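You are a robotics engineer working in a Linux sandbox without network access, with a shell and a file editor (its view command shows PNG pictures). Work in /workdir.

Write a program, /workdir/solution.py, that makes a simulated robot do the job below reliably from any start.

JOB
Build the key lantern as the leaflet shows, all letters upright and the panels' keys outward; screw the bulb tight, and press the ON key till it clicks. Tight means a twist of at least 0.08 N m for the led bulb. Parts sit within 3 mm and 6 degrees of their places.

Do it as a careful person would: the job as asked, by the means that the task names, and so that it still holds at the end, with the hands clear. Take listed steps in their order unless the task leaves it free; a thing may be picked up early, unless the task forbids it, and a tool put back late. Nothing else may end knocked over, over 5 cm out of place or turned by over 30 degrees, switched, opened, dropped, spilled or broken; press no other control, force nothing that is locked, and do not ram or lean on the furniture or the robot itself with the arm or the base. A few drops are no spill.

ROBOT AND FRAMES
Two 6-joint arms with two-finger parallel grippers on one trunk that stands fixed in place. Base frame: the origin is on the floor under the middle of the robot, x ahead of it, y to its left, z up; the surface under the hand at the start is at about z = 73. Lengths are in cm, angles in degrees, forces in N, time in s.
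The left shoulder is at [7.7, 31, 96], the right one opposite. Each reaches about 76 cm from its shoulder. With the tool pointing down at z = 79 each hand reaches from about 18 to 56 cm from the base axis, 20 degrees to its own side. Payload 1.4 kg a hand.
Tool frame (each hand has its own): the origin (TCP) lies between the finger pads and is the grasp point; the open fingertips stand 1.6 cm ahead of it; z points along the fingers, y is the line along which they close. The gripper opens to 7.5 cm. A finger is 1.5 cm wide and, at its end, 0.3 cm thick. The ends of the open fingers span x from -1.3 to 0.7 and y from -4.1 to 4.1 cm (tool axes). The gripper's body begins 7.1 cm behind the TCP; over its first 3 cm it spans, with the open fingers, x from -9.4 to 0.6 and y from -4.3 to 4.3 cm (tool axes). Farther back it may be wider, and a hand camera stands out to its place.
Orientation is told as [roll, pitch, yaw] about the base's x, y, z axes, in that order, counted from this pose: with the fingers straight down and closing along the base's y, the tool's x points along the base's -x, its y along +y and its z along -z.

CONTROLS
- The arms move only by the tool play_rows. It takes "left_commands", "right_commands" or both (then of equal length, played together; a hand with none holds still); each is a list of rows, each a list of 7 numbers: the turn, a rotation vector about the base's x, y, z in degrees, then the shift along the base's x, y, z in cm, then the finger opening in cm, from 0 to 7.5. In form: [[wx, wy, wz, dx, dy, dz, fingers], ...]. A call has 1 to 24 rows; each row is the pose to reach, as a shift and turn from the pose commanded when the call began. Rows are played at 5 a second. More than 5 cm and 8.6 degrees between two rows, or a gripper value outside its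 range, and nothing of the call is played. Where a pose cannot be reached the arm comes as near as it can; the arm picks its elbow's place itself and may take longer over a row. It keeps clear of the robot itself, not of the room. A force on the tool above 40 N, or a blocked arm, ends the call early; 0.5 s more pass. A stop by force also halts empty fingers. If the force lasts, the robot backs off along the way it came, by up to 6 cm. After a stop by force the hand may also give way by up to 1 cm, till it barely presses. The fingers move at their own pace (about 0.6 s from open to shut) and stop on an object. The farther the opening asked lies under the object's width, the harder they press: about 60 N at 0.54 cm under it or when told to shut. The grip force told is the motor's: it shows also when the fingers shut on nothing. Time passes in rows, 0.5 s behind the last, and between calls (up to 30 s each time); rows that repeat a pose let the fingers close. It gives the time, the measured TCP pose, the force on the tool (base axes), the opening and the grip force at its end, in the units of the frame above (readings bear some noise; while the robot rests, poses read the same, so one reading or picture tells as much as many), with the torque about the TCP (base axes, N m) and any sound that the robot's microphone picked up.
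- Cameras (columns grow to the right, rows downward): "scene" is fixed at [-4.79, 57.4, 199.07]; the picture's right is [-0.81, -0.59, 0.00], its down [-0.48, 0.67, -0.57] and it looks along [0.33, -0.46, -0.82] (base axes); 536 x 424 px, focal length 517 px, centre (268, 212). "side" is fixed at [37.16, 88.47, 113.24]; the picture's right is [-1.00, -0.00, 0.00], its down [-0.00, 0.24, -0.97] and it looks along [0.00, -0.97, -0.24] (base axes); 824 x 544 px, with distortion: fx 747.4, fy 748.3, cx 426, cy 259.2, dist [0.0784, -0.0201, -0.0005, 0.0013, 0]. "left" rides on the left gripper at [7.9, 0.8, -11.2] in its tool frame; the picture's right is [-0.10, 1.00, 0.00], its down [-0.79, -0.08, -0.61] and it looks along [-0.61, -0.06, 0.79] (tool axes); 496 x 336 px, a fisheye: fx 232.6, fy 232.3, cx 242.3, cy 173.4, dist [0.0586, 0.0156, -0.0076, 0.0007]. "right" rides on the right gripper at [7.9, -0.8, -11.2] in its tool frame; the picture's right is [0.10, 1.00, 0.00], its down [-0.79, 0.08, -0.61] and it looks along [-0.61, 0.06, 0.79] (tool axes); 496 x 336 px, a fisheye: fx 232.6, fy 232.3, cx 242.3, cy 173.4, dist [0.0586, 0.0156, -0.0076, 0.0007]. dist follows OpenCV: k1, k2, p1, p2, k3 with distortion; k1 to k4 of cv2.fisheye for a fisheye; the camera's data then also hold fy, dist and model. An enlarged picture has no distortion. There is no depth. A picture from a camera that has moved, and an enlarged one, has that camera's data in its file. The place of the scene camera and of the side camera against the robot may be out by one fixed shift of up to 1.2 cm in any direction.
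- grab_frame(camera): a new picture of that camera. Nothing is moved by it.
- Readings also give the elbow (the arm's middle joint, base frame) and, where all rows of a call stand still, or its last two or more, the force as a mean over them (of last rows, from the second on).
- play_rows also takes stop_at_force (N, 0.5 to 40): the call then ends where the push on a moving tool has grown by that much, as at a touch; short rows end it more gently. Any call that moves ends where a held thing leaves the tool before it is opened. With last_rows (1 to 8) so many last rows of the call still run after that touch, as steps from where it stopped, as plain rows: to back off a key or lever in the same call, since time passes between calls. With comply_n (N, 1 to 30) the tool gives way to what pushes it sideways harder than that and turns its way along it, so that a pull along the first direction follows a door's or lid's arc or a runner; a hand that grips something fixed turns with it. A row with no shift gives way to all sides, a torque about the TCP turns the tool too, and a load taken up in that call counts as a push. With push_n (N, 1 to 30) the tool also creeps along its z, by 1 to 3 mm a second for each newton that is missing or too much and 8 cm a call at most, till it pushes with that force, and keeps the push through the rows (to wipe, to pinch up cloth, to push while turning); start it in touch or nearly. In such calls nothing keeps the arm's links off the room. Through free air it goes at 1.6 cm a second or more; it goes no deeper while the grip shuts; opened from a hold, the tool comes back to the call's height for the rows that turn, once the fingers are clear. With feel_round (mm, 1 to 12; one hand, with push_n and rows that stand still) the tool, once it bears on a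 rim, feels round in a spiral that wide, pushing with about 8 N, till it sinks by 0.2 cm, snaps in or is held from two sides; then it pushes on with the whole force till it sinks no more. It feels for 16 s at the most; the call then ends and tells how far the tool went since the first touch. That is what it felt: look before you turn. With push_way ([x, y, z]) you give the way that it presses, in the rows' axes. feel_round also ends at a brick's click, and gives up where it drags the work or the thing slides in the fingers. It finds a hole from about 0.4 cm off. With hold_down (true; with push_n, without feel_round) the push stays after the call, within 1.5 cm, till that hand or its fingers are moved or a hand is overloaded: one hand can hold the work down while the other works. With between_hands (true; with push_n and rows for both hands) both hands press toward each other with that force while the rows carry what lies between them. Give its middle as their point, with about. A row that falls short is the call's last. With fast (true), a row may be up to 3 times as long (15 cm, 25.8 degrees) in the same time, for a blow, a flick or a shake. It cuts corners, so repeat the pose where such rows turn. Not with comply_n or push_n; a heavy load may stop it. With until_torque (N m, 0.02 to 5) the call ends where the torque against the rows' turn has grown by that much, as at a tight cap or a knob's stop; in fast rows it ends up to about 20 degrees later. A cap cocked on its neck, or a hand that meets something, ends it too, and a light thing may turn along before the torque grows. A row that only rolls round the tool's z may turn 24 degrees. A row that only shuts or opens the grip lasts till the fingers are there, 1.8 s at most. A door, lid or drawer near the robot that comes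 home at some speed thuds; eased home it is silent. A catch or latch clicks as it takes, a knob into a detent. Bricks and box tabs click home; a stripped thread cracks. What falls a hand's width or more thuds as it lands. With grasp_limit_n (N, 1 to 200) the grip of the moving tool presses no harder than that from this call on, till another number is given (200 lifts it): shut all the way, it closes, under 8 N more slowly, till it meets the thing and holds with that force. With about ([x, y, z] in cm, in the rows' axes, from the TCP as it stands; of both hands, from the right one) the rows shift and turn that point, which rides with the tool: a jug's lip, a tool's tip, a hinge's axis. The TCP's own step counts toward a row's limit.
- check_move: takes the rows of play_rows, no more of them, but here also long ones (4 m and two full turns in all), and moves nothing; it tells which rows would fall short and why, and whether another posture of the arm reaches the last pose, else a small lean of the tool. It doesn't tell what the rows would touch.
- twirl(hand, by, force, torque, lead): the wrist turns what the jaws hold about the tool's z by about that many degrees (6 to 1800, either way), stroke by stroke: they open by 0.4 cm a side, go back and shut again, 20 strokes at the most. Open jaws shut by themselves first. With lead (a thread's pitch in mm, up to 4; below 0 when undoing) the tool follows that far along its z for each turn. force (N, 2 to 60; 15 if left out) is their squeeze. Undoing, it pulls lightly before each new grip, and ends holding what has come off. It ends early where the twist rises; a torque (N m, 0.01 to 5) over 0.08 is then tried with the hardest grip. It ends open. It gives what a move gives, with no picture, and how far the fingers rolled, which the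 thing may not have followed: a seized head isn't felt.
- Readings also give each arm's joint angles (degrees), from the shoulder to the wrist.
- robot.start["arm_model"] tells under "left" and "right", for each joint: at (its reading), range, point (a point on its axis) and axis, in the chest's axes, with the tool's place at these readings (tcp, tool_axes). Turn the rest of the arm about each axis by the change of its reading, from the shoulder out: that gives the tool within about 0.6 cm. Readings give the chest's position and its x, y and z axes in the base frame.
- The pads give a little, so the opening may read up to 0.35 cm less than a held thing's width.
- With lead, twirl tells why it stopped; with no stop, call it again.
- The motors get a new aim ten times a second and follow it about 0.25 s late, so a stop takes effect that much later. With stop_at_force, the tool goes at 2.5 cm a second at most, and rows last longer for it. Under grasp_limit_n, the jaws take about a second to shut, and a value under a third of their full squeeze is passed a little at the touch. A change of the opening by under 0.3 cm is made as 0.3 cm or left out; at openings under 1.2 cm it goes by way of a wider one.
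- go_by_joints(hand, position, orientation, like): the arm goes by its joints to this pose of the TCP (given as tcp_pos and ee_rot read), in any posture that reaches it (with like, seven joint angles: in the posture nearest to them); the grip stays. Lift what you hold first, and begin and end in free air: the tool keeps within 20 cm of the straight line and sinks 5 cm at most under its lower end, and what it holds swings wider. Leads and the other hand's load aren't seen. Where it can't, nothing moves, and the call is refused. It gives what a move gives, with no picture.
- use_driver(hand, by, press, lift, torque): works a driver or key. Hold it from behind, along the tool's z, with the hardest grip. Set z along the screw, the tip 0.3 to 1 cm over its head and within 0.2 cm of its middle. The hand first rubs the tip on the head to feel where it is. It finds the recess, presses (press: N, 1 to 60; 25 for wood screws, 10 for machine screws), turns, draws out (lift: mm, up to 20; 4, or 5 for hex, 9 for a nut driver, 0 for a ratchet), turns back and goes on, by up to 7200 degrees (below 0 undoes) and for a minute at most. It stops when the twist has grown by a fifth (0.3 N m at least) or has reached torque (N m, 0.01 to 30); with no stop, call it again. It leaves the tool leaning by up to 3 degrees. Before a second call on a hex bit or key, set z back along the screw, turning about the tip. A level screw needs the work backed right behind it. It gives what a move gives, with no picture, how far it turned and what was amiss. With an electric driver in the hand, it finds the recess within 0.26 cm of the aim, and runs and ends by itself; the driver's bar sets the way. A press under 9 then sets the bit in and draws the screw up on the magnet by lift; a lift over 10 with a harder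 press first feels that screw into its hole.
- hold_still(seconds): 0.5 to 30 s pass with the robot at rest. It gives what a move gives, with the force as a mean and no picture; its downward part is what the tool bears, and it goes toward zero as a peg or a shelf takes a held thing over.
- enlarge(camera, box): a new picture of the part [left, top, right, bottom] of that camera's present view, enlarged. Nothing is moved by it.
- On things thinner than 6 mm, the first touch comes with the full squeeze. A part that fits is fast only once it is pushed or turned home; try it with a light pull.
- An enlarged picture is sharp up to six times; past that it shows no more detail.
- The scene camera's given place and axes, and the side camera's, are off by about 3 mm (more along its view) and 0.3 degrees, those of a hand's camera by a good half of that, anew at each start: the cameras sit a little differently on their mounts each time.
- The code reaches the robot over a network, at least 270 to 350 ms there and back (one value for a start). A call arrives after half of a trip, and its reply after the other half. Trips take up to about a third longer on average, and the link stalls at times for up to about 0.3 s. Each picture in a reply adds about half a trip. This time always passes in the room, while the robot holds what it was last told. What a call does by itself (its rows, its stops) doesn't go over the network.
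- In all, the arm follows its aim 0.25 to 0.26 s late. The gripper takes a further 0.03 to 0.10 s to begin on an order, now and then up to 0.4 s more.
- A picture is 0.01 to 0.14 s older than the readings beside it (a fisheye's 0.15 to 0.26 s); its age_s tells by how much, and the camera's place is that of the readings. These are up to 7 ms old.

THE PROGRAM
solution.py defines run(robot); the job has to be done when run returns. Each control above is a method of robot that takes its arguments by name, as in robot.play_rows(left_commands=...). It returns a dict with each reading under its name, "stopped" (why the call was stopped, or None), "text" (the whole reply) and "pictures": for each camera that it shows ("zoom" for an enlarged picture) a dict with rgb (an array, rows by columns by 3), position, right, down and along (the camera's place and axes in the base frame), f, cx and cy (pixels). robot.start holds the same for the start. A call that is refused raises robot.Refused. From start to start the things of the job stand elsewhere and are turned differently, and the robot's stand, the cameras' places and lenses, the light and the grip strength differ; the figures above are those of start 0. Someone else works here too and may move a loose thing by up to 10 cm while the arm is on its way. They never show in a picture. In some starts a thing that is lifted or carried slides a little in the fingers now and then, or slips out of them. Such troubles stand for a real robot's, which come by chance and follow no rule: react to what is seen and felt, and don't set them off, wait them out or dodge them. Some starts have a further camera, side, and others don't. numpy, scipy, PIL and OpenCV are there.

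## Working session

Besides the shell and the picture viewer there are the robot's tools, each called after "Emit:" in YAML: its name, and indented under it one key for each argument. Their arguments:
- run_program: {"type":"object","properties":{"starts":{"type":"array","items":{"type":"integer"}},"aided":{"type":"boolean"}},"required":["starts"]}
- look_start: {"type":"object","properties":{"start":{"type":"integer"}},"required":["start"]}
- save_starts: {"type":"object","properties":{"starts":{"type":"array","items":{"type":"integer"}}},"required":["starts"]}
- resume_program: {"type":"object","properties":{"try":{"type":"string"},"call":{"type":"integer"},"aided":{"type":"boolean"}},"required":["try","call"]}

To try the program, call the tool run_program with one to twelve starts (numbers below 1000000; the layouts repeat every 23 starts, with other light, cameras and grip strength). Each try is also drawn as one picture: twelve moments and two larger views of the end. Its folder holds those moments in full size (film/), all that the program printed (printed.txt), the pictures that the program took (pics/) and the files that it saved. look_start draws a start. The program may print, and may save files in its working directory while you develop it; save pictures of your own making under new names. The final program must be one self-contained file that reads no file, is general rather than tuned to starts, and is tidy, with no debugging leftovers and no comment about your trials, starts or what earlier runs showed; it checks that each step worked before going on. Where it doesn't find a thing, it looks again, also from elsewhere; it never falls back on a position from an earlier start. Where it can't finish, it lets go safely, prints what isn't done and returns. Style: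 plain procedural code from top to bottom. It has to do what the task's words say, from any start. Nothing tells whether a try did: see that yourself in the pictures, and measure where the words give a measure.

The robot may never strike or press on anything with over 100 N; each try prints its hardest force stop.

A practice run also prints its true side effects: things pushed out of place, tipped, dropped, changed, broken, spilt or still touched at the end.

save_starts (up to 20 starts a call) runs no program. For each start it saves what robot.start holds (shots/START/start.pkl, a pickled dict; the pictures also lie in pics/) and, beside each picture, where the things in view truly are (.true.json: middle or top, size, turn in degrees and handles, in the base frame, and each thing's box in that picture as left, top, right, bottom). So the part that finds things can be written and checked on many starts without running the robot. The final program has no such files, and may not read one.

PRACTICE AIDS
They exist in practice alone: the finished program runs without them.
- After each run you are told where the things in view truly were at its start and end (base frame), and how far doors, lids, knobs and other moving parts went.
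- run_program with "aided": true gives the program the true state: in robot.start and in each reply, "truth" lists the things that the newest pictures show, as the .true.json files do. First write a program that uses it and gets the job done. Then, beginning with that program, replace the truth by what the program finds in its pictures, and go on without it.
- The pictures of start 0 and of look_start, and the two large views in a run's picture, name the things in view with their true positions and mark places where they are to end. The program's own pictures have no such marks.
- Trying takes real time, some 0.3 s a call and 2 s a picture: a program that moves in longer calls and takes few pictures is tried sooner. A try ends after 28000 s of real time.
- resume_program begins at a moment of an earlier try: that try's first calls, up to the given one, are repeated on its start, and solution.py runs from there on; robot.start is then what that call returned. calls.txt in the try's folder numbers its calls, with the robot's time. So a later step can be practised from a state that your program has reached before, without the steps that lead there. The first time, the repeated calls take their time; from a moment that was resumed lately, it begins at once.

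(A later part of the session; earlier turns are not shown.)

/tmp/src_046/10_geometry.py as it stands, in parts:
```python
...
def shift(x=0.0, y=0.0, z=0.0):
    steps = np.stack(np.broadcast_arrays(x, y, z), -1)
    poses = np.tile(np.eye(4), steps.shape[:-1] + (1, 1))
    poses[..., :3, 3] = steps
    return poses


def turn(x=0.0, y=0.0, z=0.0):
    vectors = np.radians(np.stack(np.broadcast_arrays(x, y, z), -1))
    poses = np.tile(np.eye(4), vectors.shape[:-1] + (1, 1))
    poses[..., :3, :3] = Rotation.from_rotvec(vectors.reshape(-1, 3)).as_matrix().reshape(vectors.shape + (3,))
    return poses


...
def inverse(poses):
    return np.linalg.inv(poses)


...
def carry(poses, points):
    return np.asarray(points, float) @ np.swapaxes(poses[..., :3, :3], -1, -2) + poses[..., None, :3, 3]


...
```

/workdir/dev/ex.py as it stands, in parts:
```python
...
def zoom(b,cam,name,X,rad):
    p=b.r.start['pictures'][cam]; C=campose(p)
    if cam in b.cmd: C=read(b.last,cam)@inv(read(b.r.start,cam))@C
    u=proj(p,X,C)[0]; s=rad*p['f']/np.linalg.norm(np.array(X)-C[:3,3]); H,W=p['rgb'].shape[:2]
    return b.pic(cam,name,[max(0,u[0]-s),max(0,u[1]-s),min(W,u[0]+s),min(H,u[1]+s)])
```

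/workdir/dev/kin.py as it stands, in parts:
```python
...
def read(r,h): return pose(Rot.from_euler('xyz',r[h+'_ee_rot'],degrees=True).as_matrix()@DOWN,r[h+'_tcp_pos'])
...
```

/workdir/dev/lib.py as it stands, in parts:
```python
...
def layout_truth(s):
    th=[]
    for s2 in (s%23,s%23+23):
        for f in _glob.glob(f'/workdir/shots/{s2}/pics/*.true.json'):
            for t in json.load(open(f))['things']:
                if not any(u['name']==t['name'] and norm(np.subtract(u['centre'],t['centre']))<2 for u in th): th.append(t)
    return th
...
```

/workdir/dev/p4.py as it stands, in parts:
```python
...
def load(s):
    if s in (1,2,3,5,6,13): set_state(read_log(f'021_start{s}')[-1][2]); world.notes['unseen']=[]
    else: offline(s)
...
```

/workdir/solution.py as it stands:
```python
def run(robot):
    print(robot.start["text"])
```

Emit:
resume_program:
  try: "runs/046_start1005"
  call: 153
  aided: true

```text
start 1005: the program ran to its end; ended at 345 s after 0 calls; force stops 0; side effects: lantern key on the floor; picture: runs/047_start1005/film.png
truly, at the start (base frame, cm): lantern plinth middle [49.1, -5.2, 75.7], turned 175.0 degrees; frosted tube middle [42.6, 18.6, 77.9], turned 59.0 degrees; corner post middle [53.5, -25.6, 81.1], turned 90.0 degrees; corner post middle [53.5, -31.2, 81.1], turned 0.0 degrees; corner post middle [53.5, -36.8, 81.1], turned 90.0 degrees; corner post middle [53.5, -42.4, 81.1], turned 180.0 degrees; cream key panel middle [36.8, 29.2, 79.4], turned -94.0 degrees; red key panel middle [42.1, 28.9, 79.4], turned -94.0 degrees; cream key panel middle [52.9, 28.2, 79.4], turned -94.0 degrees; red key panel middle [47.5, 28.5, 79.4], turned -94.0 degrees; top frame middle [36.4, -22.8,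 74.5], turned -95.0 degrees; lantern roof middle [33.8, -47.5, 75.4], turned 12.0 degrees; led bulb middle [56.5, 43.0, 74.4], turned -56.0 degrees; red keycap middle [52.8, -48.7, 73.9], turned -77.0 degrees; panel board middle [45.2, 23.7, 74.9], turned -94.0 degrees; post board middle [44.8, -34.0, 74.5], turned -90.0 degrees
truly, at the end (base frame, cm): lantern plinth middle [37.7, 1.2, 75.7], turned 175.0 degrees; frosted tube middle [42.6, 18.6, 77.9], turned 59.0 degrees; corner post middle [53.5, -25.6, 81.1], turned 90.0 degrees; corner post middle [53.5, -31.2, 81.1], turned 0.0 degrees; corner post middle [53.5, -36.8, 81.1], turned 90.0 degrees; corner post middle [53.5, -42.4, 81.1], turned 180.0 degrees; cream key panel middle [36.8, 29.2, 79.4], turned -94.0 degrees; red key panel middle [42.1, 28.9, 79.4], turned -94.0 degrees; cream key panel middle [52.9, 28.2, 79.4], turned -94.0 degrees; red key panel middle [47.5, 28.5, 79.4], turned -94.0 degrees; top frame middle [36.4, -22.8, 74.5], turned -95.0 degrees; lantern roof middle [33.8, -47.5, 75.4], turned 12.0 degrees; led bulb middle [56.5, 43.0, 74.4], turned -56.0 degrees; red keycap middle [15.8, -56.3, 3.7], turned 75.0 degrees; post board middle [44.8, -34.0, 74.5], turned -90.0 degrees; lantern leaflet middle [74.8, -1.7, 86.3], turned -95.0 degrees
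t: 345.3
left_tcp_pos: [20.91, 48.39, 99.6]
left_ee_rot: [1.8, -12.5, 47.7]
left_force: [0.7, 0.4, 0.4]
left_torque: [0.02, 0.04, 0.02]
left_gripper_width: 7.5
left_grip_force: 0.1
left_joint angles: [-49.6, -9.6, 0.0, 108.9, 68.2, 91.4, -1.9]
left_elbow: [4.41, 28.19, 121.99]
right_tcp_pos: [44.95, -30.81, 91.48]
right_ee_rot: [7.7, -3.4, -50.8]
right_force: [-0.4, 0.5, 1.3]
right_torque: [0.04, 0.04, 0.01]
right_gripper_width: 0.0
right_grip_force: 40.3
right_joint angles: [-7.0, 26.5, 0.0, 86.6, 59.1, 86.8, 43.7]
right_elbow: [19.71, -31.7, 119.61]
right joints allow a turn about the tool's z of: [70.0, -170.0]
chest position: [0.02, -0.01, 96.01]
chest axes: [[1.0, 0.0, 0.0], [0.0, 1.0, 0.0], [0.0, 0.0, 1.0]]
heard: thud
stopped in row 14 (right hand): the held thing left the tool; the commanded pose is now the measured one
```

View /workdir/runs/046_start1005/pics/187_zoom.png

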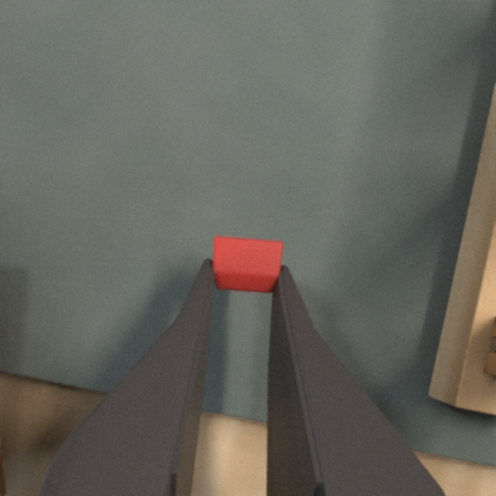

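```bash
cd /workdir; cp /tmp/solution_046.py solution.py; grep -l "left the too" runs/0[34]*/log.txt | while read f; do grep -H "left the too" $f | grep TROUBLE | cut -c1-150; done; ls runs/047_start1005 runs/047_start1005/film
```

```text
runs/032_start117/log.txt:205 c425 t=858 TROUBLE panel 1 the left arm was stopped: stopped in row 5 (left hand): the held thing left the tool; the com
runs/037_start174/log.txt:124 c256 t=502 TROUBLE tube the left arm was stopped: stopped in row 5 (left hand): the held thing left the tool; the comman
runs/038_start232/log.txt:295 c520 t=1000 TROUBLE post 4 the right arm was stopped: stopped in row 6 (right hand): the held thing left the tool; the c
runs/038_start232/log.txt:319 c569 t=1087 TROUBLE post 4 the right arm was stopped: stopped in row 7 (right hand): the held thing left the tool; the c
runs/038_start248/log.txt:156 c273 t=525 TROUBLE tube the left arm was stopped: stopped in row 8 (left hand): the held thing left the tool; the comman
runs/039_start255/log.txt: 44 c81 t=173 TROUBLE plinth the right arm was stopped: stopped in row 14 (right hand): the held thing left the tool; the co
runs/039_start258/log.txt:257 c456 t=881 TROUBLE panel 1 the left arm was stopped: stopped in row 5 (left hand): the held thing left the tool; the com
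runs/039_start264/log.txt: 42 c77 t=164 TROUBLE plinth the right arm was stopped: stopped in row 4 (right hand): the held thing left the tool; the com
runs/039_start269/log.txt:326 c538 t=1070 TROUBLE panel 2 the left arm was stopped: stopped in row 9 (left hand): the held thing left the tool; the co
runs/039_start275/log.txt:288 c499 t=939 TROUBLE panel 1 the left arm was stopped: stopped in row 5 (left hand): the held thing left the tool; the com
runs/040_start306/log.txt:204 c355 t=692 TROUBLE post 4 the right arm was stopped: stopped in row 11 (right hand): the held thing left the tool; the c
runs/040_start308/log.txt: 59 c107 t=228 TROUBLE plinth the right arm was stopped: stopped in row 1 (right hand): the held thing left the tool; the co
runs/040_start308/log.txt:421 c662 t=1279 TROUBLE roof the right arm was stopped: stopped in row 11 (right hand): the held thing left the tool; the co
runs/040_start315/log.txt:129 c211 t=422 TROUBLE bulb the right arm was stopped: stopped in row 6 (right hand): the held thing left the tool; the comm
runs/040_start315/log.txt:349 c563 t=1104 TROUBLE panel 4 the left arm was stopped: stopped in row 8 (left hand): the held thing left the tool; the co
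runs/044_start415/log.txt:346 c599 t=1175 TROUBLE panel 3 the left arm was stopped: stopped in row 5 (left hand): the held thing left the tool; the co
runs/044_start415/log.txt:362 c629 t=1233 TROUBLE panel 3 the left arm was stopped: stopped in row 5 (left hand): the held thing left the tool; the co
runs/044_start422/log.txt: 47 c81 t=180 TROUBLE plinth the right arm was stopped: stopped in row 11 (right hand): the held thing left the tool; the co
runs/044_start422/log.txt:106 c162 t=322 TROUBLE bulb the left arm was stopped: stopped in row 8 (left hand): the held thing left the tool; the comman
runs/044_start422/log.txt:318 c524 t=1039 TROUBLE panel 2 the left arm was stopped: stopped in row 4 (left hand): the held thing left the tool; the co
runs/044_start422/log.txt:332 c557 t=1112 TROUBLE panel 2 the right arm was stopped: stopped in row 7 (right hand): the held thing left the tool; the 
runs/047_start1005:
calls.txt
film
film.png
printed.txt
solution.py

runs/047_start1005/film:
00_0s.png
01_18s.png
02_42s.png
03_58s.png
04_78s.png
05_110s.png
06_132s.png
07_167s.png
08_199s.png
09_243s.png
10_308s.png
11_345s.png
```

```bash
cd /workdir; cp /tmp/solution_046.py solution_046.py; python3 - <<'EOF'
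from PIL import Image,ImageDraw
import glob
fs=[f for f in sorted(glob.glob('runs/046_start*/film.png')) if '1005' not in f]
print(Image.open(fs[0]).size, glob.glob('runs/046_start1002/film/*'))
ims=[]
for f in fs:
    d=f[:-9]; last=sorted(glob.glob(d+'/pics/*zoom.png'))[-1]
    m=Image.open(last).convert('RGB').resize((330,330)); ImageDraw.Draw(m).text((3,3),d[-4:],fill=(0,255,255)); ims.append(m)
    last=sorted(glob.glob(d+'/film/*.png'))[-1]; m=Image.open(last).convert('RGB'); print(m.size,end='')
    ims.append(m.resize((330,int(330*m.height/m.width))))
W=Image.new('RGB',(330*6,330*4))
for i,m in enumerate(ims): W.paste(m,(i%6*330,i//6*330))
W.save('m.png')
EOF
```

```text
(1280, 1000) ['runs/046_start1002/film/08_780s.png', 'runs/046_start1002/film/03_127s.png', 'runs/046_start1002/film/04_198s.png', 'runs/046_start1002/film/11_1198s.png', 'runs/046_start1002/film/09_916s.png', 'runs/046_start1002/film/07_597s.png', 'runs/046_start1002/film/00_0s.png', 'runs/046_start1002/film/02_79s.png', 'runs/046_start1002/film/01_39s.png', 'runs/046_start1002/film/05_277s.png', 'runs/046_start1002/film/10_1072s.png', 'runs/046_start1002/film/06_432s.png']
(640, 400)(640, 400)(640, 400)(640, 400)(640, 400)(640, 400)(640, 400)(640, 400)(640, 400)(640, 400)(640, 400)
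```

View /workdir/m.png

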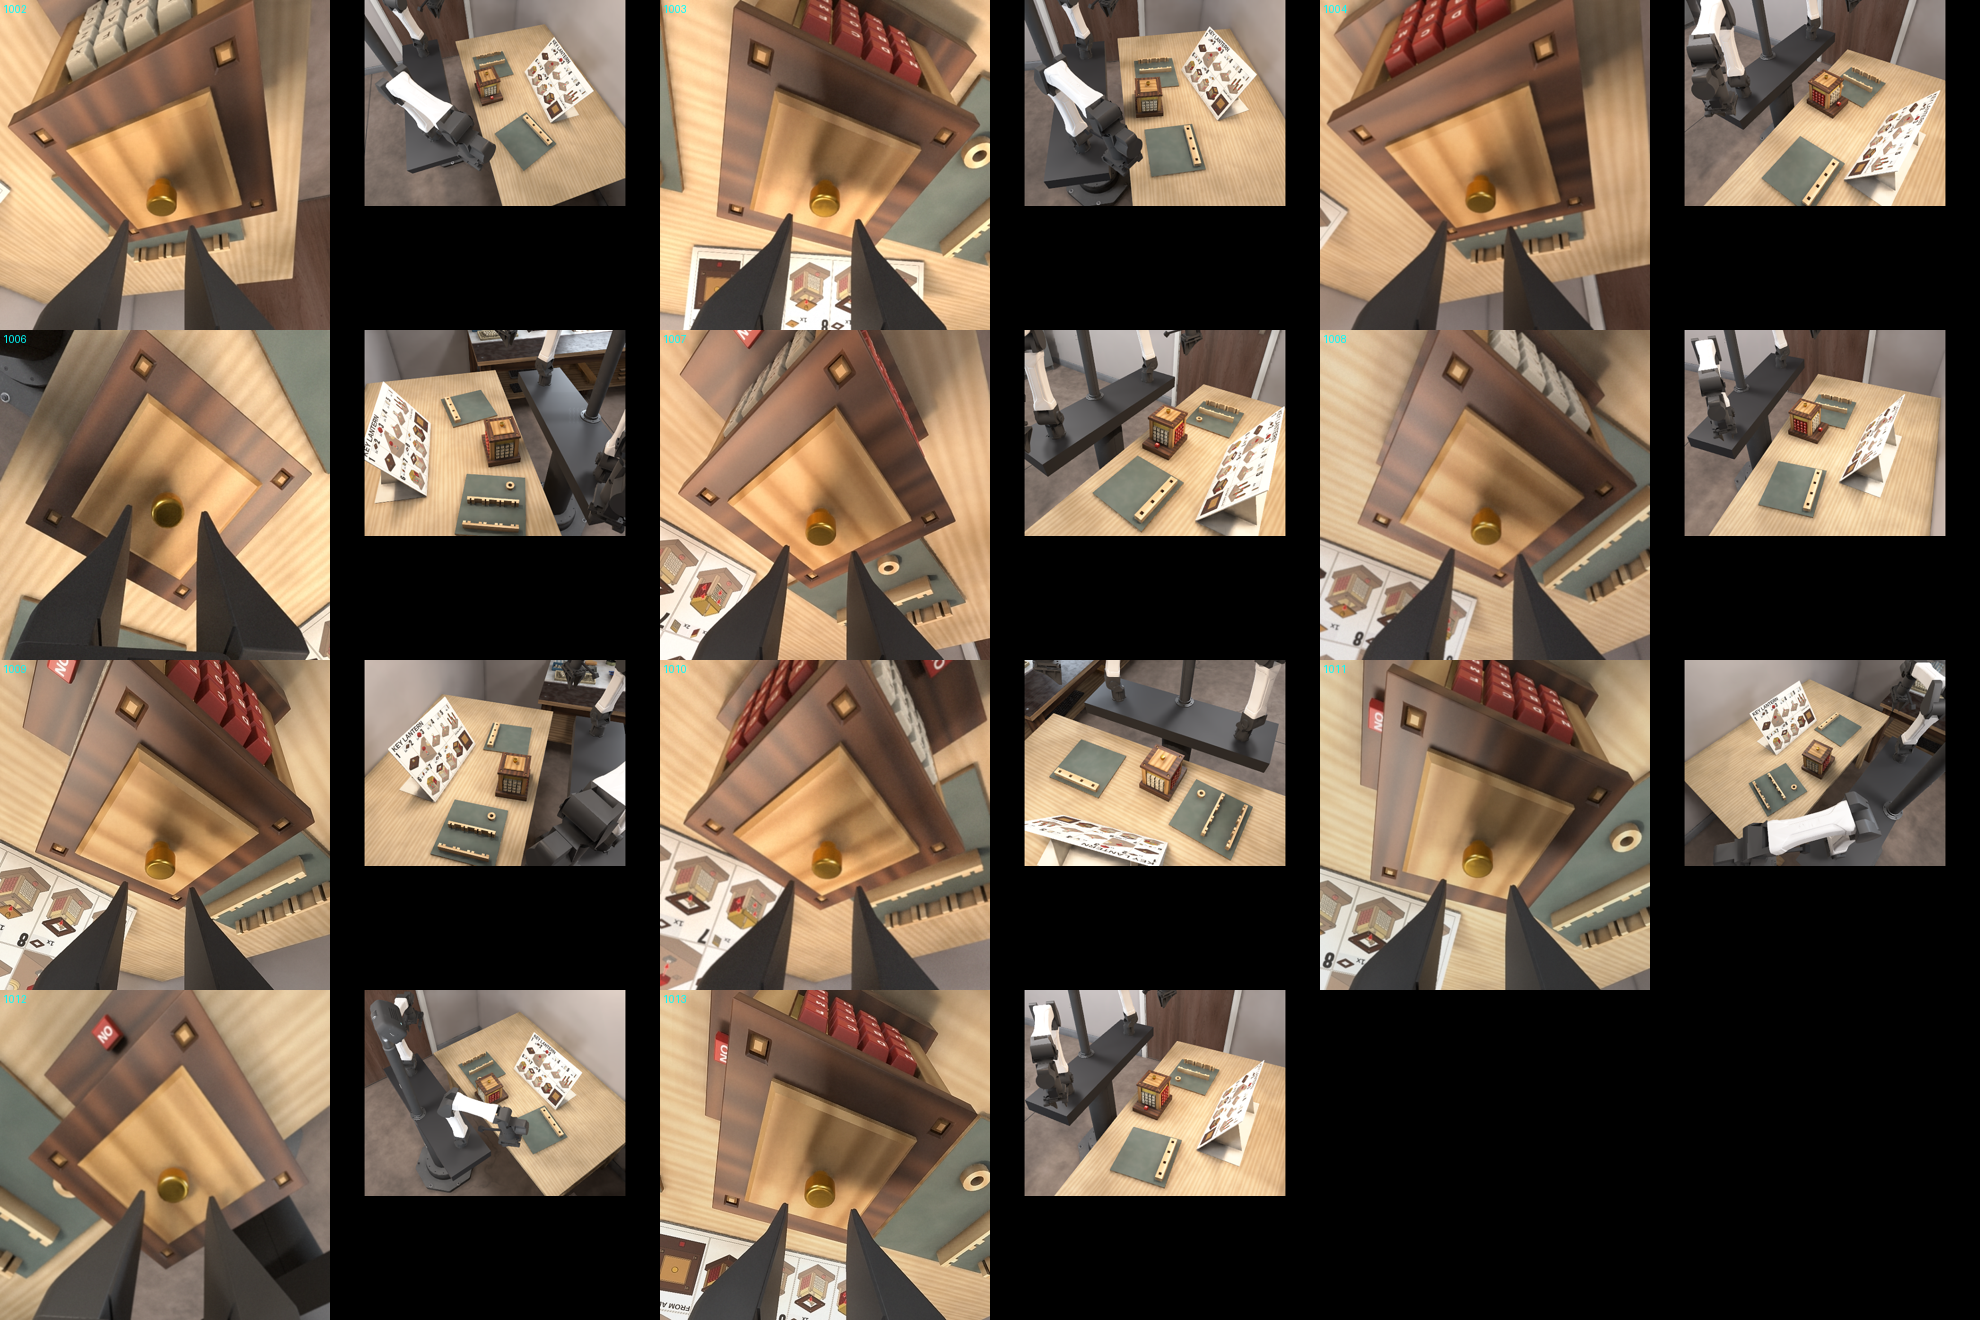

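```bash
cd /workdir; echo 30 > /tmp/force.txt; cat > solution.py <<'EOF'
import numpy as np
from scipy.spatial.transform import Rotation as R
def key(r): return [t['centre'] for t in r.get('truth',[]) if 'keycap' in t['name']]
def run(robot):
    s=robot.start; F=float(open('/tmp/force.txt').read())
    print(s['right_tcp_pos'],s['right_ee_rot'],s['right_gripper_width'],s['right_grip_force'],key(s))
    if F!=30:
        r=robot.play_rows(right_commands=[[0]*7]*4,grasp_limit_n=F); print(r['right_gripper_width'],r['right_grip_force'])
    w=(R.from_euler('xyz',[7.7,-3.4,-50.8],degrees=True)*R.from_euler('xyz',s['right_ee_rot'],degrees=True).inv()).as_rotvec(True)
    d=np.array([44.95,-30.81,91.48])-s['right_tcp_pos']
    n=max(14,int(np.linalg.norm(w)/8)+1)
    rows=[[*(w*min(k/n,1)),d[0]*k/n,d[1]*k/n,d[2]*min(1.5*k/n,1),0] for k in range(1,n+7)][:24]
    r=robot.play_rows(right_commands=rows)
    print(r['right_tcp_pos'],r['right_gripper_width'],r['right_grip_force'],r['stopped'],key(r),r['text'][-120:])
    for k in range(3):
        r=robot.grab_frame(camera='scene'); print(r.get('t'),key(r))
EOF
```

```text
(no output)
```

Emit:
resume_program:
  try: "runs/046_start1005"
  call: 152
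  aided: true

```text
start 1005: the program ran to its end; ended at 347 s after 4 calls; force stops 0; side effects: lantern key is still touched; picture: runs/048_start1005/film.png
truly, at the start (base frame, cm): lantern plinth middle [49.1, -5.2, 75.7], turned 175.0 degrees; frosted tube middle [42.6, 18.6, 77.9], turned 59.0 degrees; corner post middle [53.5, -25.6, 81.1], turned 90.0 degrees; corner post middle [53.5, -31.2, 81.1], turned 0.0 degrees; corner post middle [53.5, -36.8, 81.1], turned 90.0 degrees; corner post middle [53.5, -42.4, 81.1], turned 180.0 degrees; cream key panel middle [36.8, 29.2, 79.4], turned -94.0 degrees; red key panel middle [42.1, 28.9, 79.4], turned -94.0 degrees; cream key panel middle [52.9, 28.2, 79.4], turned -94.0 degrees; red key panel middle [47.5, 28.5, 79.4], turned -94.0 degrees; top frame middle [36.4, -22.8, 74.5], turned -95.0 degrees; lantern roof middle [33.8, -47.5, 75.4], turned 12.0 degrees; led bulb middle [56.5, 43.0, 74.4], turned -56.0 degrees; red keycap middle [52.8, -48.7, 73.9], turned -77.0 degrees; panel board middle [45.2, 23.7, 74.9], turned -94.0 degrees; post board middle [44.8, -34.0, 74.5], turned -90.0 degrees
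truly, at the end (base frame, cm): lantern plinth middle [37.7, 1.2, 75.7], turned 175.0 degrees; frosted tube middle [42.6, 18.6, 77.9], turned 59.0 degrees; corner post middle [53.5, -25.6, 81.1], turned 90.0 degrees; corner post middle [53.5, -31.2, 81.1], turned 0.0 degrees; corner post middle [53.5, -36.8, 81.1], turned 90.0 degrees; corner post middle [53.5, -42.4, 81.1], turned 180.0 degrees; cream key panel middle [36.8, 29.2, 79.4], turned -94.0 degrees; red key panel middle [42.1, 28.9, 79.4], turned -94.0 degrees; cream key panel middle [52.9, 28.2, 79.4], turned -94.0 degrees; red key panel middle [47.5, 28.5, 79.4], turned -94.0 degrees; top frame middle [36.4, -22.8, 74.5], turned -95.0 degrees; lantern roof middle [33.8, -47.5, 75.4], turned 12.0 degrees; led bulb middle [56.5, 43.0, 74.4], turned -56.0 degrees; red keycap middle [45.2, -25.6, 90.5], turned 145.0 degrees; post board middle [44.8, -34.0, 74.5], turned -90.0 degrees; lantern leaflet middle [74.8, -1.7, 86.3], turned -95.0 degrees
[44.48, -42.72, 78.39] [-2.7, 34.2, -83.6] 1.65 30.1 [[44.7, -41.7, 77.2]]
[45.16, -25.8, 92.08] 1.65 30.0 None [[45.1, -25.6, 90.5]]  of: [60.0, -180.0]
chest position: [0.02, -0.01, 96.01]
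chest axes: [[1.0, 0.0, 0.0], [0.0, 1.0, 0.0], [0.0, 0.0, 1.0]]
None [[45.2, -25.6, 90.5]]
None [[45.2, -25.6, 90.5]]
None [[45.2, -25.6, 90.5]]
```

```bash
cd /workdir; sed -i 's/^import numpy as np/import numpy as np, time/; s/^    r=robot.play_rows(right_commands=rows)/    time.sleep(1.5); r=robot.play_rows(right_commands=rows)\n    if not r["stopped"]: print(r["right_gripper_width"]); r=robot.play_rows(right_commands=[[0,0,0,-k*0.4,k*1.0,0,0] for k in range(1,21)])/' solution.py; cat solution.py | tail -8
```

```text
    d=np.array([44.95,-30.81,91.48])-s['right_tcp_pos']
    n=max(14,int(np.linalg.norm(w)/8)+1)
    rows=[[*(w*min(k/n,1)),d[0]*k/n,d[1]*k/n,d[2]*min(1.5*k/n,1),0] for k in range(1,n+7)][:24]
    time.sleep(1.5); r=robot.play_rows(right_commands=rows)
    if not r["stopped"]: print(r["right_gripper_width"]); r=robot.play_rows(right_commands=[[0,0,0,-k*0.4,k*1.0,0,0] for k in range(1,21)])
    print(r['right_tcp_pos'],r['right_gripper_width'],r['right_grip_force'],r['stopped'],key(r),r['text'][-120:])
    for k in range(3):
        r=robot.grab_frame(camera='scene'); print(r.get('t'),key(r))
```

Emit:
resume_program:
  try: "runs/046_start1005"
  call: 152
  aided: true

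```text
start 1005: the program ran to its end; ended at 353 s after 5 calls; force stops 0; side effects: lantern key is still touched; picture: runs/049_start1005/film.png
truly, at the start (base frame, cm): lantern plinth middle [49.1, -5.2, 75.7], turned 175.0 degrees; frosted tube middle [42.6, 18.6, 77.9], turned 59.0 degrees; corner post middle [53.5, -25.6, 81.1], turned 90.0 degrees; corner post middle [53.5, -31.2, 81.1], turned 0.0 degrees; corner post middle [53.5, -36.8, 81.1], turned 90.0 degrees; corner post middle [53.5, -42.4, 81.1], turned 180.0 degrees; cream key panel middle [36.8, 29.2, 79.4], turned -94.0 degrees; red key panel middle [42.1, 28.9, 79.4], turned -94.0 degrees; cream key panel middle [52.9, 28.2, 79.4], turned -94.0 degrees; red key panel middle [47.5, 28.5, 79.4], turned -94.0 degrees; top frame middle [36.4, -22.8, 74.5], turned -95.0 degrees; lantern roof middle [33.8, -47.5, 75.4], turned 12.0 degrees; led bulb middle [56.5, 43.0, 74.4], turned -56.0 degrees; red keycap middle [52.8, -48.7, 73.9], turned -77.0 degrees; panel board middle [45.2, 23.7, 74.9], turned -94.0 degrees; post board middle [44.8, -34.0, 74.5], turned -90.0 degrees
truly, at the end (base frame, cm): lantern plinth middle [37.7, 1.2, 75.7], turned 175.0 degrees; frosted tube middle [42.6, 18.6, 77.9], turned 59.0 degrees; corner post middle [53.5, -25.6, 81.1], turned 90.0 degrees; corner post middle [53.5, -31.2, 81.1], turned 0.0 degrees; corner post middle [53.5, -36.8, 81.1], turned 90.0 degrees; corner post middle [53.5, -42.4, 81.1], turned 180.0 degrees; cream key panel middle [36.8, 29.2, 79.4], turned -94.0 degrees; red key panel middle [42.1, 28.9, 79.4], turned -94.0 degrees; cream key panel middle [52.9, 28.2, 79.4], turned -94.0 degrees; red key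 panel middle [47.5, 28.5, 79.4], turned -94.0 degrees; top frame middle [36.4, -22.8, 74.5], turned -95.0 degrees; lantern roof middle [33.8, -47.5, 75.4], turned 12.0 degrees; led bulb middle [56.5, 43.0, 74.4], turned -56.0 degrees; red keycap middle [37.0, -5.8, 90.8], turned 143.0 degrees; post board middle [44.8, -34.0, 74.5], turned -90.0 degrees; panel board middle [45.2, 23.7, 74.9], turned -94.0 degrees
[44.49, -42.72, 78.4] [-2.7, 34.2, -83.6] 1.65 30.5 [[44.7, -41.7, 77.2]]
1.65
[37.09, -6.07, 92.49] 1.65 30.5 None [[36.9, -5.8, 90.7]]  of: [30.0, -210.0]
chest position: [0.02, -0.01, 96.01]
chest axes: [[1.0, 0.0, 0.0], [0.0, 1.0, 0.0], [0.0, 0.0, 1.0]]
None [[36.9, -5.8, 90.8]]
None [[37.0, -5.8, 90.8]]
None [[37.0, -5.8, 90.8]]
```

```bash
cd /workdir; cp solution_046.py solution.py; cat dev/lib.py; cat dev/p6.py; cat dev/rs.py; python3 -c "
import json;print(json.load(open([f for f in __import__('glob').glob('/workdir/shots/3/**/*.true.json',recursive=True)][0]))[:2])"
```

```text
"""Loads the program's parts into this module, with drawing helpers for development."""
import glob as _glob, os, sys, time, pickle, json
from PIL import Image
for _f in sorted(_glob.glob(os.environ.get('SRC','/workdir/src')+'/*.py')): exec(compile(open(_f).read(),_f,'exec'),globals())
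np.set_printoptions(precision=2,suppress=True,linewidth=220)
def overlay(view,names=None,k=1.5):
    im=cv2.resize(view['rgb'],None,fx=k,fy=k,interpolation=cv2.INTER_CUBIC)
    for n in names or things():
        P,D,_=edge_samples(view,n)
        if not len(P): continue
        at,no,_=imaged(view,in_camera(view,n),P,D); off,sure=nearest_edges(view,at,no,3)
        for u,nn,o,s in zip(at,no,off,sure):
            t=nn[::-1]*(1,-1)*1.5
            cv2.line(im,tuple(int(v) for v in ((u-t)*k-.5)*16),tuple(int(v) for v in ((u+t)*k-.5)*16),(0,255,0) if s>.4 and abs(o)<1.5 else (0,80,255),1,cv2.LINE_AA,4)
    return im
def sheet(ims,cols=3,path='/workdir/m.png',labels=None):
    h=max(m.shape[0] for m in ims); w=max(m.shape[1] for m in ims); W=np.zeros((h*((len(ims)+cols-1)//cols),w*min(cols,len(ims)),3),np.uint8)
    for i,m in enumerate(ims):
        W[i//cols*h:i//cols*h+m.shape[0],i%cols*w:i%cols*w+m.shape[1]]=m
        if labels: cv2.putText(W,str(labels[i]),(i%cols*w+3,i//cols*h+14),0,.5,(0,255,255),1,cv2.LINE_AA)
    Image.fromarray(W).save(path)
def remake(v):
    return {**v,'image':cv2.GaussianBlur(8*np.sqrt(v['rgb'].astype(np.float32)+4),(0,0),1.0),'maps':{}}
def slim(v): return {k:x for k,x in v.items() if k not in('image','maps','colours')}
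def state():
    import copy
    arms={h:{k:(v if k!='lens' else {**v,'rgb':np.broadcast_to(np.uint8(0),v['rgb'].shape[:2]+(0,))}) for k,v in vars(a).items()} for h,a in world.arms.items()}
    return copy.deepcopy((snapshot(),arms,world.placed,{k:v for k,v in world.notes.items() if k!='reply'}))
def set_state(s):
    import copy
    s=copy.deepcopy(s)
    if np.shape(s[0][2]['left'])==(3,6):
        k=np.r_[0:18,21:39,42:SIZE]; C=np.zeros((SIZE,SIZE)); C[np.ix_(k,k)]=s[0][3]; s=((s[0][0],s[0][1],{h:np.r_[e.ravel(),0,0,0] for h,e in s[0][2].items()},C),*s[1:])
    restore(s[0]); world.arms={h:SimpleNamespace(**a) for h,a in s[1].items()}; world.placed=s[2]; world.notes={"tried":[],"askew":False,"moved":[],"heard":"",**s[3]}
TRUE={'plinth':'plinth','post board':'post board','panel board':'panel board','keycap':'keycap','bulb':'bulb','tube':'tube','frame':'frame','roof':'roof'}
def layout_truth(s):
    th=[]
    for s2 in (s%23,s%23+23):
        for f in _glob.glob(f'/workdir/shots/{s2}/pics/*.true.json'):
            for t in json.load(open(f))['things']:
                if not any(u['name']==t['name'] and norm(np.subtract(u['centre'],t['centre']))<2 for u in th): th.append(t)
    return th
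MID={'plinth':(0,-1.6,-.5),'post board':(0,0,.6),'panel board':(0,0,1.0),'keycap':(0,0,.68),'frame':(0,0,.6),'roof':(0,0,.85),'tube':(0,0,0),'bulb':(0,0,-1.1),'post':(0,0,5.15),'panel':(0,-.5,5.5)}
def mid(n): return carry(where(n),[MID.get(n) or MID[n.split()[0]]])[0]
def true_pose(n,t): return shift(*t['centre'])@turn(z=t['yaw'])@shift(*-np.array(MID.get(n) or MID[n.split()[0]]))
LOG=[]
def report(tag,name=None,view=None,info=None):
    """development log: every call of report() is stripped from the final program"""
    r=world.notes.get('reply',{}); LOG.append((f'{tag} {name}',slim(view) if view else None,state(),info,r.get('t'),r.get('truth')))
    with open('log.txt','a') as f: print('%3d c%s t=%.0f'%(len(LOG)-1,world.notes.get('calls'),r.get('t',0)),tag,name or '',np.array(info) if isinstance(info,list) and info and isinstance(info[0],float) else info if info is not None else '',file=f)
    with open('log.stream','ab') as f: pickle.dump(LOG[-1],f)
    LOG[-1]=None
def read_log(run):
    out=[]
    with open(f'/workdir/runs/{run}/log.stream','rb') as f:
        while True:
            try: out.append(pickle.load(f))
            except Exception: return out
class Counted:
    """the robot, counting calls as calls.txt does"""
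    def __init__(s,r,n=0): s.__dict__.update(r=r,n=n,start=r.start,Refused=r.Refused)
    def __getattr__(s,k):
        def f(**a):
            s.n+=1; world.notes['calls']=s.n; r=getattr(s.r,k)(**a)
            with open('texts.txt','a') as o: print(s.n,k,{x:y for x,y in a.items() if 'commands' not in x},[len(y) for x,y in a.items() if 'commands' in x],' | '.join(l for l in r.get('text','').split('\n') if not any(w in l for w in('joint angles','elbow','chest','truth')))[:900],file=o)
            return r
        return f
def begin(robot):
    """wakes up, or takes the state of an earlier run (resume.txt: 'run logindex') when resumed"""
    if robot.start['t']<0.5: wake_up(Counted(robot)); return False
    for line in open('/workdir/resume.txt'):
        run,i=line.split()
        if run.split('start')[1]==os.getcwd().split('start')[1].split('_')[0]: break
    e=read_log(run)[int(i)]; set_state(e[2]); world.notes.setdefault("heard",""); world.notes.setdefault("moved",[]); world.notes["red"]=PANELS[1:3]; world.robot=Counted(robot,world.notes['calls']); world.notes['reply']=robot.start
    return True
from p1 import *
import lib
out=[]
lib.report=lambda *a:out.append((a[0],a[1],a[3] if len(a)>3 else None))
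for s in map(int,sys.argv[1:]):
    offline(s); world.notes['red']=PANELS[1:3]; out.clear(); t=time.process_time()
    site=building_site(); line='%2d site %s %.0fs |'%(s,np.array(out[-1][2]).round(),time.process_time()-t)
    try: plan_pick('plinth',site[None]); line+=' pl %s'%out[-1][2][1]
    except Trouble: line+=' pl NO'
    world.poses['plinth']=site
    for names in (['keycap'],['bulb'],['tube'],POSTS,PANELS,['frame'],['roof']):
        seats=SEATS[kind(names[0])]; line+=' | '+names[0][:2]
        if len(names)>1: order=least_pairing(direct_costs(names,where('plinth')[None])[0],seats_allowed(names))[0]
        for row,n in enumerate(names):
            st=seats[[order[row]]] if len(names)>1 else seats
            try: plan_pick(n,site@st); line+=' %s%d'%(out[-1][2][0][0],out[-1][2][1])
            except Trouble: line+=' NO'
            assume(n,'plinth',st[0],.1,.1)
    print(line,'%.0fs'%(time.process_time()-t),flush=True)
from lib import *
import lib,glob
# rs.py RUN:idx:name ... : offline rescue and hand-over planning from a logged state
def rep(tag,name=None,view=None,info=None): print('   ',tag,np.array(info) if isinstance(info,list) else info)
def put_arm(h,tool): world.arms[h].read=reach(h,tool)[0]-world.errors[h][:6]
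def chain(n):
    free=[s for s in SEATS[kind(n)] if not any(np.allclose(s,p) for p in world.placed.values())]
    goals=where('plinth')@np.array(free)[[random.integers(len(free))]]; t=time.time()
    p=plan_rescue(n,goals); h=p.hand; world.arms[h].width=7.3 if p.opening>7.45 and n in PANELS and abs(p.held[1,1])<.5 else GRIPS[kind(n)].width; assume(n,h,inverse(p.held),1,.1)
    for k in range(3):
        o=OTHER[h]; sides=[(0,-1,0)] if n in PANELS else square(1.4,0)
        tools=camera_tools(o,(0,0,5.5),24,np.array(sides),.25,300); eyes=(tools@world.poses[CAMERAS[o]])[:,:3,3]
        meeting(h,n,tools,np.where(unit(eyes-(0,0,5.5))@inverse(world.poses[n])[:3,2]<-.3,np.inf,0),7.5)
        grips,spares=GRIPS[kind(n)],RESCUES[kind(n)]; so=np.flatnonzero((norm(spares.tools-spares.poses,axis=(1,2))<.01)&(spares.openings<7)); held=np.r_[grips.poses,spares.poses[so]]
        costs=grips.costs+finishings(n,o,goals,grips.poses,obstacles(None,[n])).min(0)
        tool,best=meeting(h,n,held,np.r_[costs,120+spares.costs[so]],grips.width+2.2); print('    best finish %.0f'%costs.min(),'grip',held[best,:3,3],round(tilt_of(held[best]@DOWN)))
        h=o; world.arms[h].width=GRIPS[kind(n)].width; assume(n,h,inverse(held[best]),1,.1)
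        if best<len(costs): break
    print('    %.1fs'%(time.time()-t))
if __name__=='__main__':
  for a in sys.argv[1:]:
    r,i,n=a.split(':'); L=read_log(r); e=L[int(i)]; set_state(e[2]); print(a)
    if e[0].startswith('fallwide'):
        lib.report=lambda *a,**k:None
        for poses in guesses(remake(e[1]),n):
            if identify(remake(L[int(i)+1][1]),n,poses): lay_down(n); break
    lib.report=rep
    try: chain(n)
    except Trouble as t: print('   ',t)Traceback (most recent call last):
  File "<string>", line 2, in <module>
    import json;print(json.load(open([f for f in __import__('glob').glob('/workdir/shots/3/**/*.true.json',recursive=True)][0]))[:2])
                      ~~~~~~~~~~~~~~~~~~~~~~~~~~~~~~~~~~~~~~~~~~~~~~~~~~~~~~~~~~~~~~~~~~~~~~~~~~~~~~~~~~~~~~~~~~~~~~~~~~~~~~~~~~^^^^
KeyError: slice(None, 2, None)
```

```bash
cd /workdir/dev; cat p1.py | head -40; cat > z.py <<'EOF'
from lib import *
print(layout_truth(3)[:2])
for s in range(23):
    T=layout_truth(s); g=lambda n:next((t for t in T if n in t['name']),None)
    pl=g('plinth'); pb=g('post board'); qb=g('panel board')
    line='%2d pl(%.0f,%.0f,%.0f)'%(s,*pl['centre'][:2],pl['yaw'])
    for b,ns in((pb,('keycap','frame','roof')),(qb,('tube','bulb'))):
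        if not b: line+=' | none'; continue
        B=shift(*b['centre'][:2],73)@turn(z=b['yaw']); line+=' | B(%.0f,%.0f,%.0f)'%(*b['centre'][:2],b['yaw'])
        for n in ns:
            t=g(n)
            line+=' %s(%.0f,%.0f,%.1f,t%s)'%(n[0],*carry(inverse(B),[t['centre']])[0],t.get('tilt')) if t else ' %s?'%n[0]
    t=g('leaflet'); line+=' L(%.0f,%.0f,%.0f)'%(*t['centre'][:2],t['yaw']) if t else ''
    print(line)
EOF
python3 z.py
```

```text
from lib import *
import lib
lib.report=lambda *a:None
def offline(s,seed=0):
    """a world from a layout's truth, without a robot"""
    rs=np.random.default_rng(seed+s); th=layout_truth(s); g=lambda n:[t for t in th if n in t['name']]
    world.poses.clear(); world.parents.clear(); world.covariance=np.zeros((SIZE,SIZE)); world.notes.clear(); world.notes.update(taken=set(),unseen=[]); world.placed={}
    for h in HANDS:
        world.errors[h]=np.zeros(21); world.errors[h]=rs.multivariate_normal(np.zeros(21),first_doubt(h))
        world.arms[h]=SimpleNamespace(read=np.zeros(6),side=np.zeros(6),width=7.5); world.arms[h].read=station(h,24,50,12,100); assume(CAMERAS[h],h,shift(7.9,.8,-11.2)@turn(y=-37.6)@turn(z=90),.1,.1)
    for n in TRUE:
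        if not g(n):
            t=g('cream')[0]; ts=g('key panel'); c=np.mean([t['centre'] for t in ts],0); P=shift(c[0],c[1],73.9)@turn(z=t['yaw'])@shift(5,.65); assume(n,None,P,.1,.1); continue
        t=g(n)[0]; own=np.array(MID[n]); a=t['yaw']
        P=shift(*t['centre'])@turn(z=a if t['tilt']<1 else rs.uniform(0,360))@turn(x=t['tilt'])@(QUARTERS[rs.integers(4)] if n=='keycap' and t['tilt']>1 else np.eye(4))@shift(*-own)
        assume(n,None,P,.1,.1)
        if n in('bulb','tube','keycap','roof','frame'):
            world.poses[n][2,3]+=max(0,73-carry(P,skin(SHAPES[n]['bounds']))[:,2].min()-(.4 if n=='bulb' else 0))
    B={b:where(b) for b in SUPPORTS[1:]}; fill_racks(); [assume(b,None,P,.1,.1) for b,P in B.items()]; assume('leaflet',None,shift(max(66,g('plinth')[0]['centre'][0]+19),-5,73)@turn(z=-87)@turn(x=-27),1,1)
if __name__=='__main__':
  print({k:len(g.poses) for k,g in GRIPS.items()})
  for s in range(23):
    offline(s); line=''
    for n in ('plinth','keycap','bulb','tube',*POSTS,*PANELS,'frame','roof'):
        t=time.time(); c=both_efforts(n,where(n)[None],RISES[kind(n)][0],obstacles(None,[n]))[0]
        line+=' %s %s'%(n[:2]+n[-1]*(n!=kind(n)),'/'.join('%2.0f'%min(x,99) for x in c.min(1)))
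    print('%2d'%s,line)
[{'name': 'lantern plinth', 'centre': [48.5, -8.3, 75.7], 'size': [14.0, 17.2, 5.4], 'yaw': 17.0, 'tilt': 0, 'foot_top_z': [73.0, 78.4], 'box': [381, 236, 502, 308]}, {'name': 'frosted tube', 'centre': [46.5, 11.3, 77.9], 'size': [5.0, 5.0, 8.0], 'yaw': -24.0, 'tilt': 0, 'foot_top_z': [73.9, 81.9], 'box': [405, 185, 433, 234]}]
 0 pl(46,-10,-80) | B(51,-44,-98) k(-12,8,1.6,t0) f(-7,-8,1.5,t0) r(12,-6,2.5,t0) | B(49,15,-92) t(11,9,4.9,t0) b(12,-8,2.2,t68)
 1 pl(48,-7,-85) | B(53,-38,-84) k(-8,-15,0.7,t0) f(-12,-0,1.5,t0) r(13,-13,2.4,t14) | B(52,21,-88) t(18,2,4.1,t60) b(-14,-17,1.4,t73)
 2 pl(46,-2,-110) | B(45,-29,-90) k(12,13,0.9,t93) f(-5,-4,1.5,t0) r(8,-13,2.4,t12) | B(44,28,-95) t(5,12,4.9,t0) b(2,-19,1.4,t73)
 3 pl(48,-8,17) | B(46,-43,-96) k(-12,10,1.6,t0) f(-10,-6,1.5,t0) r(11,-10,2.5,t0) | B(46,17,-91) t(5,0,4.9,t0) b(-20,9,1.4,t73)
 4 pl(50,2,-128) | B(45,-29,-90) k(14,12,1.0,t31) f(-10,-11,1.3,t5) r(10,-14,2.3,t9) | B(45,28,-90) t(4,10,4.9,t0) b(-14,-14,1.4,t73)
 5 pl(53,-11,-149) | B(49,-42,-94) k(10,2,1.6,t0) f(-7,-1,1.5,t0) r(11,-10,2.5,t0) | B(48,18,-96) t(9,17,4.2,t57) b(14,-11,1.4,t74)
 6 pl(49,-10,-41) | B(52,-41,-101) k(9,-1,1.6,t0) f(-5,-4,1.5,t0) r(8,-7,2.5,t0) | B(52,22,-89) t(18,8,2.4,t90) b(16,-3,1.4,t74)
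 7 pl(49,-6,-76) | B(45,-31,-95) k(-10,13,1.2,t32) f(-2,-4,1.5,t0) r(11,-7,2.5,t0) | B(47,30,-100) t(12,3,4.9,t0) b(11,15,1.4,t73)
 8 pl(48,-6,145) | B(51,-38,-102) k(8,-3,1.6,t0) f(-8,-7,1.5,t0) r(6,-11,2.5,t0) | B(51,22,-84) t(10,10,4.9,t0) b(4,-10,2.3,t74)
 9 pl(41,-20,-66) | B(39,-46,-90) k(2,5,1.6,t0) f(-8,-3,1.5,t0) r(11,-12,2.5,t0) | B(40,9,-94) t(9,11,4.9,t0) b(8,4,2.3,t74)
10 pl(46,-9,-33) | B(52,-39,-93) k(4,4,1.6,t0) f(-6,-12,1.5,t0) r(13,-5,2.4,t10) | B(50,20,-97) t(5,3,4.9,t0) b(8,-11,2.3,t74)
11 pl(45,-9,-117) | B(51,-39,-88) k(12,-1,1.6,t0) f(-9,-10,1.5,t0) r(12,-15,2.2,t8) | B(52,19,-97) t(6,2,4.9,t0) b(3,-9,2.6,t88)
12 pl(50,-7,96) | B(45,-34,-90) k(14,13,0.7,t0) f(-11,-10,1.4,t5) r(12,-2,2.5,t0) | B(45,23,-95) t(5,-0,4.9,t0) b(13,-0,1.7,t91)
13 pl(46,-7,-112) | B(51,-41,-71) k(5,4,1.6,t0) f(-5,-10,1.5,t0) r(14,-9,2.3,t9) | none
14 pl(49,-3,13) | B(45,-29,-90) k(-8,14,0.9,t93) f(-3,-10,1.5,t0) r(14,-11,2.3,t12) | B(44,24,-91) t(7,-1,4.9,t0) b(6,-13,2.0,t57)
15 pl(50,-10,100) | B(48,-43,-94) k(1,1,1.6,t0) f(-10,-11,1.4,t6) r(13,-7,2.5,t11) | B(45,16,-99) t(9,17,2.4,t90) b(10,-9,2.3,t74)
16 pl(49,-5,175) | B(45,-34,-90) k(15,8,0.9,t93) f(-11,-8,1.5,t0) r(14,-11,2.4,t11) | B(45,24,-93) t(5,-2,4.9,t0) b(-20,10,1.4,t73)
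17 pl(48,-4,-137) | B(46,-33,-79) k(-7,5,1.6,t0) f(-10,-8,1.5,t0) r(11,-16,2.1,t6) | B(44,26,-106) t(4,11,4.9,t0) b(10,-9,2.3,t74)
18 pl(47,4,-138) | B(43,-24,-93) k(14,1,0.9,t93) f(-8,-2,1.5,t0) r(12,-11,2.5,t0) | B(47,35,-89) t(12,-1,4.9,t0) b(18,-15,1.4,t73)
19 pl(50,-13,-2) | B(46,-44,-84) k(12,10,1.6,t0) f(-11,-2,1.5,t0) r(12,-3,2.5,t0) | B(45,13,-90) t(7,10,4.9,t0) b(-6,21,1.4,t73)
20 pl(51,3,-126) | B(50,-28,-86) k(3,-0,1.6,t0) f(-11,-4,1.5,t0) r(10,-9,2.5,t0) | B(50,32,-90) t(10,6,4.9,t0) b(10,-5,2.3,t74)
21 pl(44,5,-87) | B(41,-27,-90) k(16,7,0.7,t0) f(-11,-3,1.5,t0) r(13,-13,2.5,t16) | B(40,30,-97) t(8,-6,4.9,t0) b(5,10,2.3,t74)
22 pl(50,-9,134) | B(52,-39,-93) k(4,3,1.6,t0) f(-7,-2,1.5,t0) r(11,-11,2.5,t0) | B(52,22,-100) t(12,9,4.9,t0) b(7,-3,2.3,t74)
```

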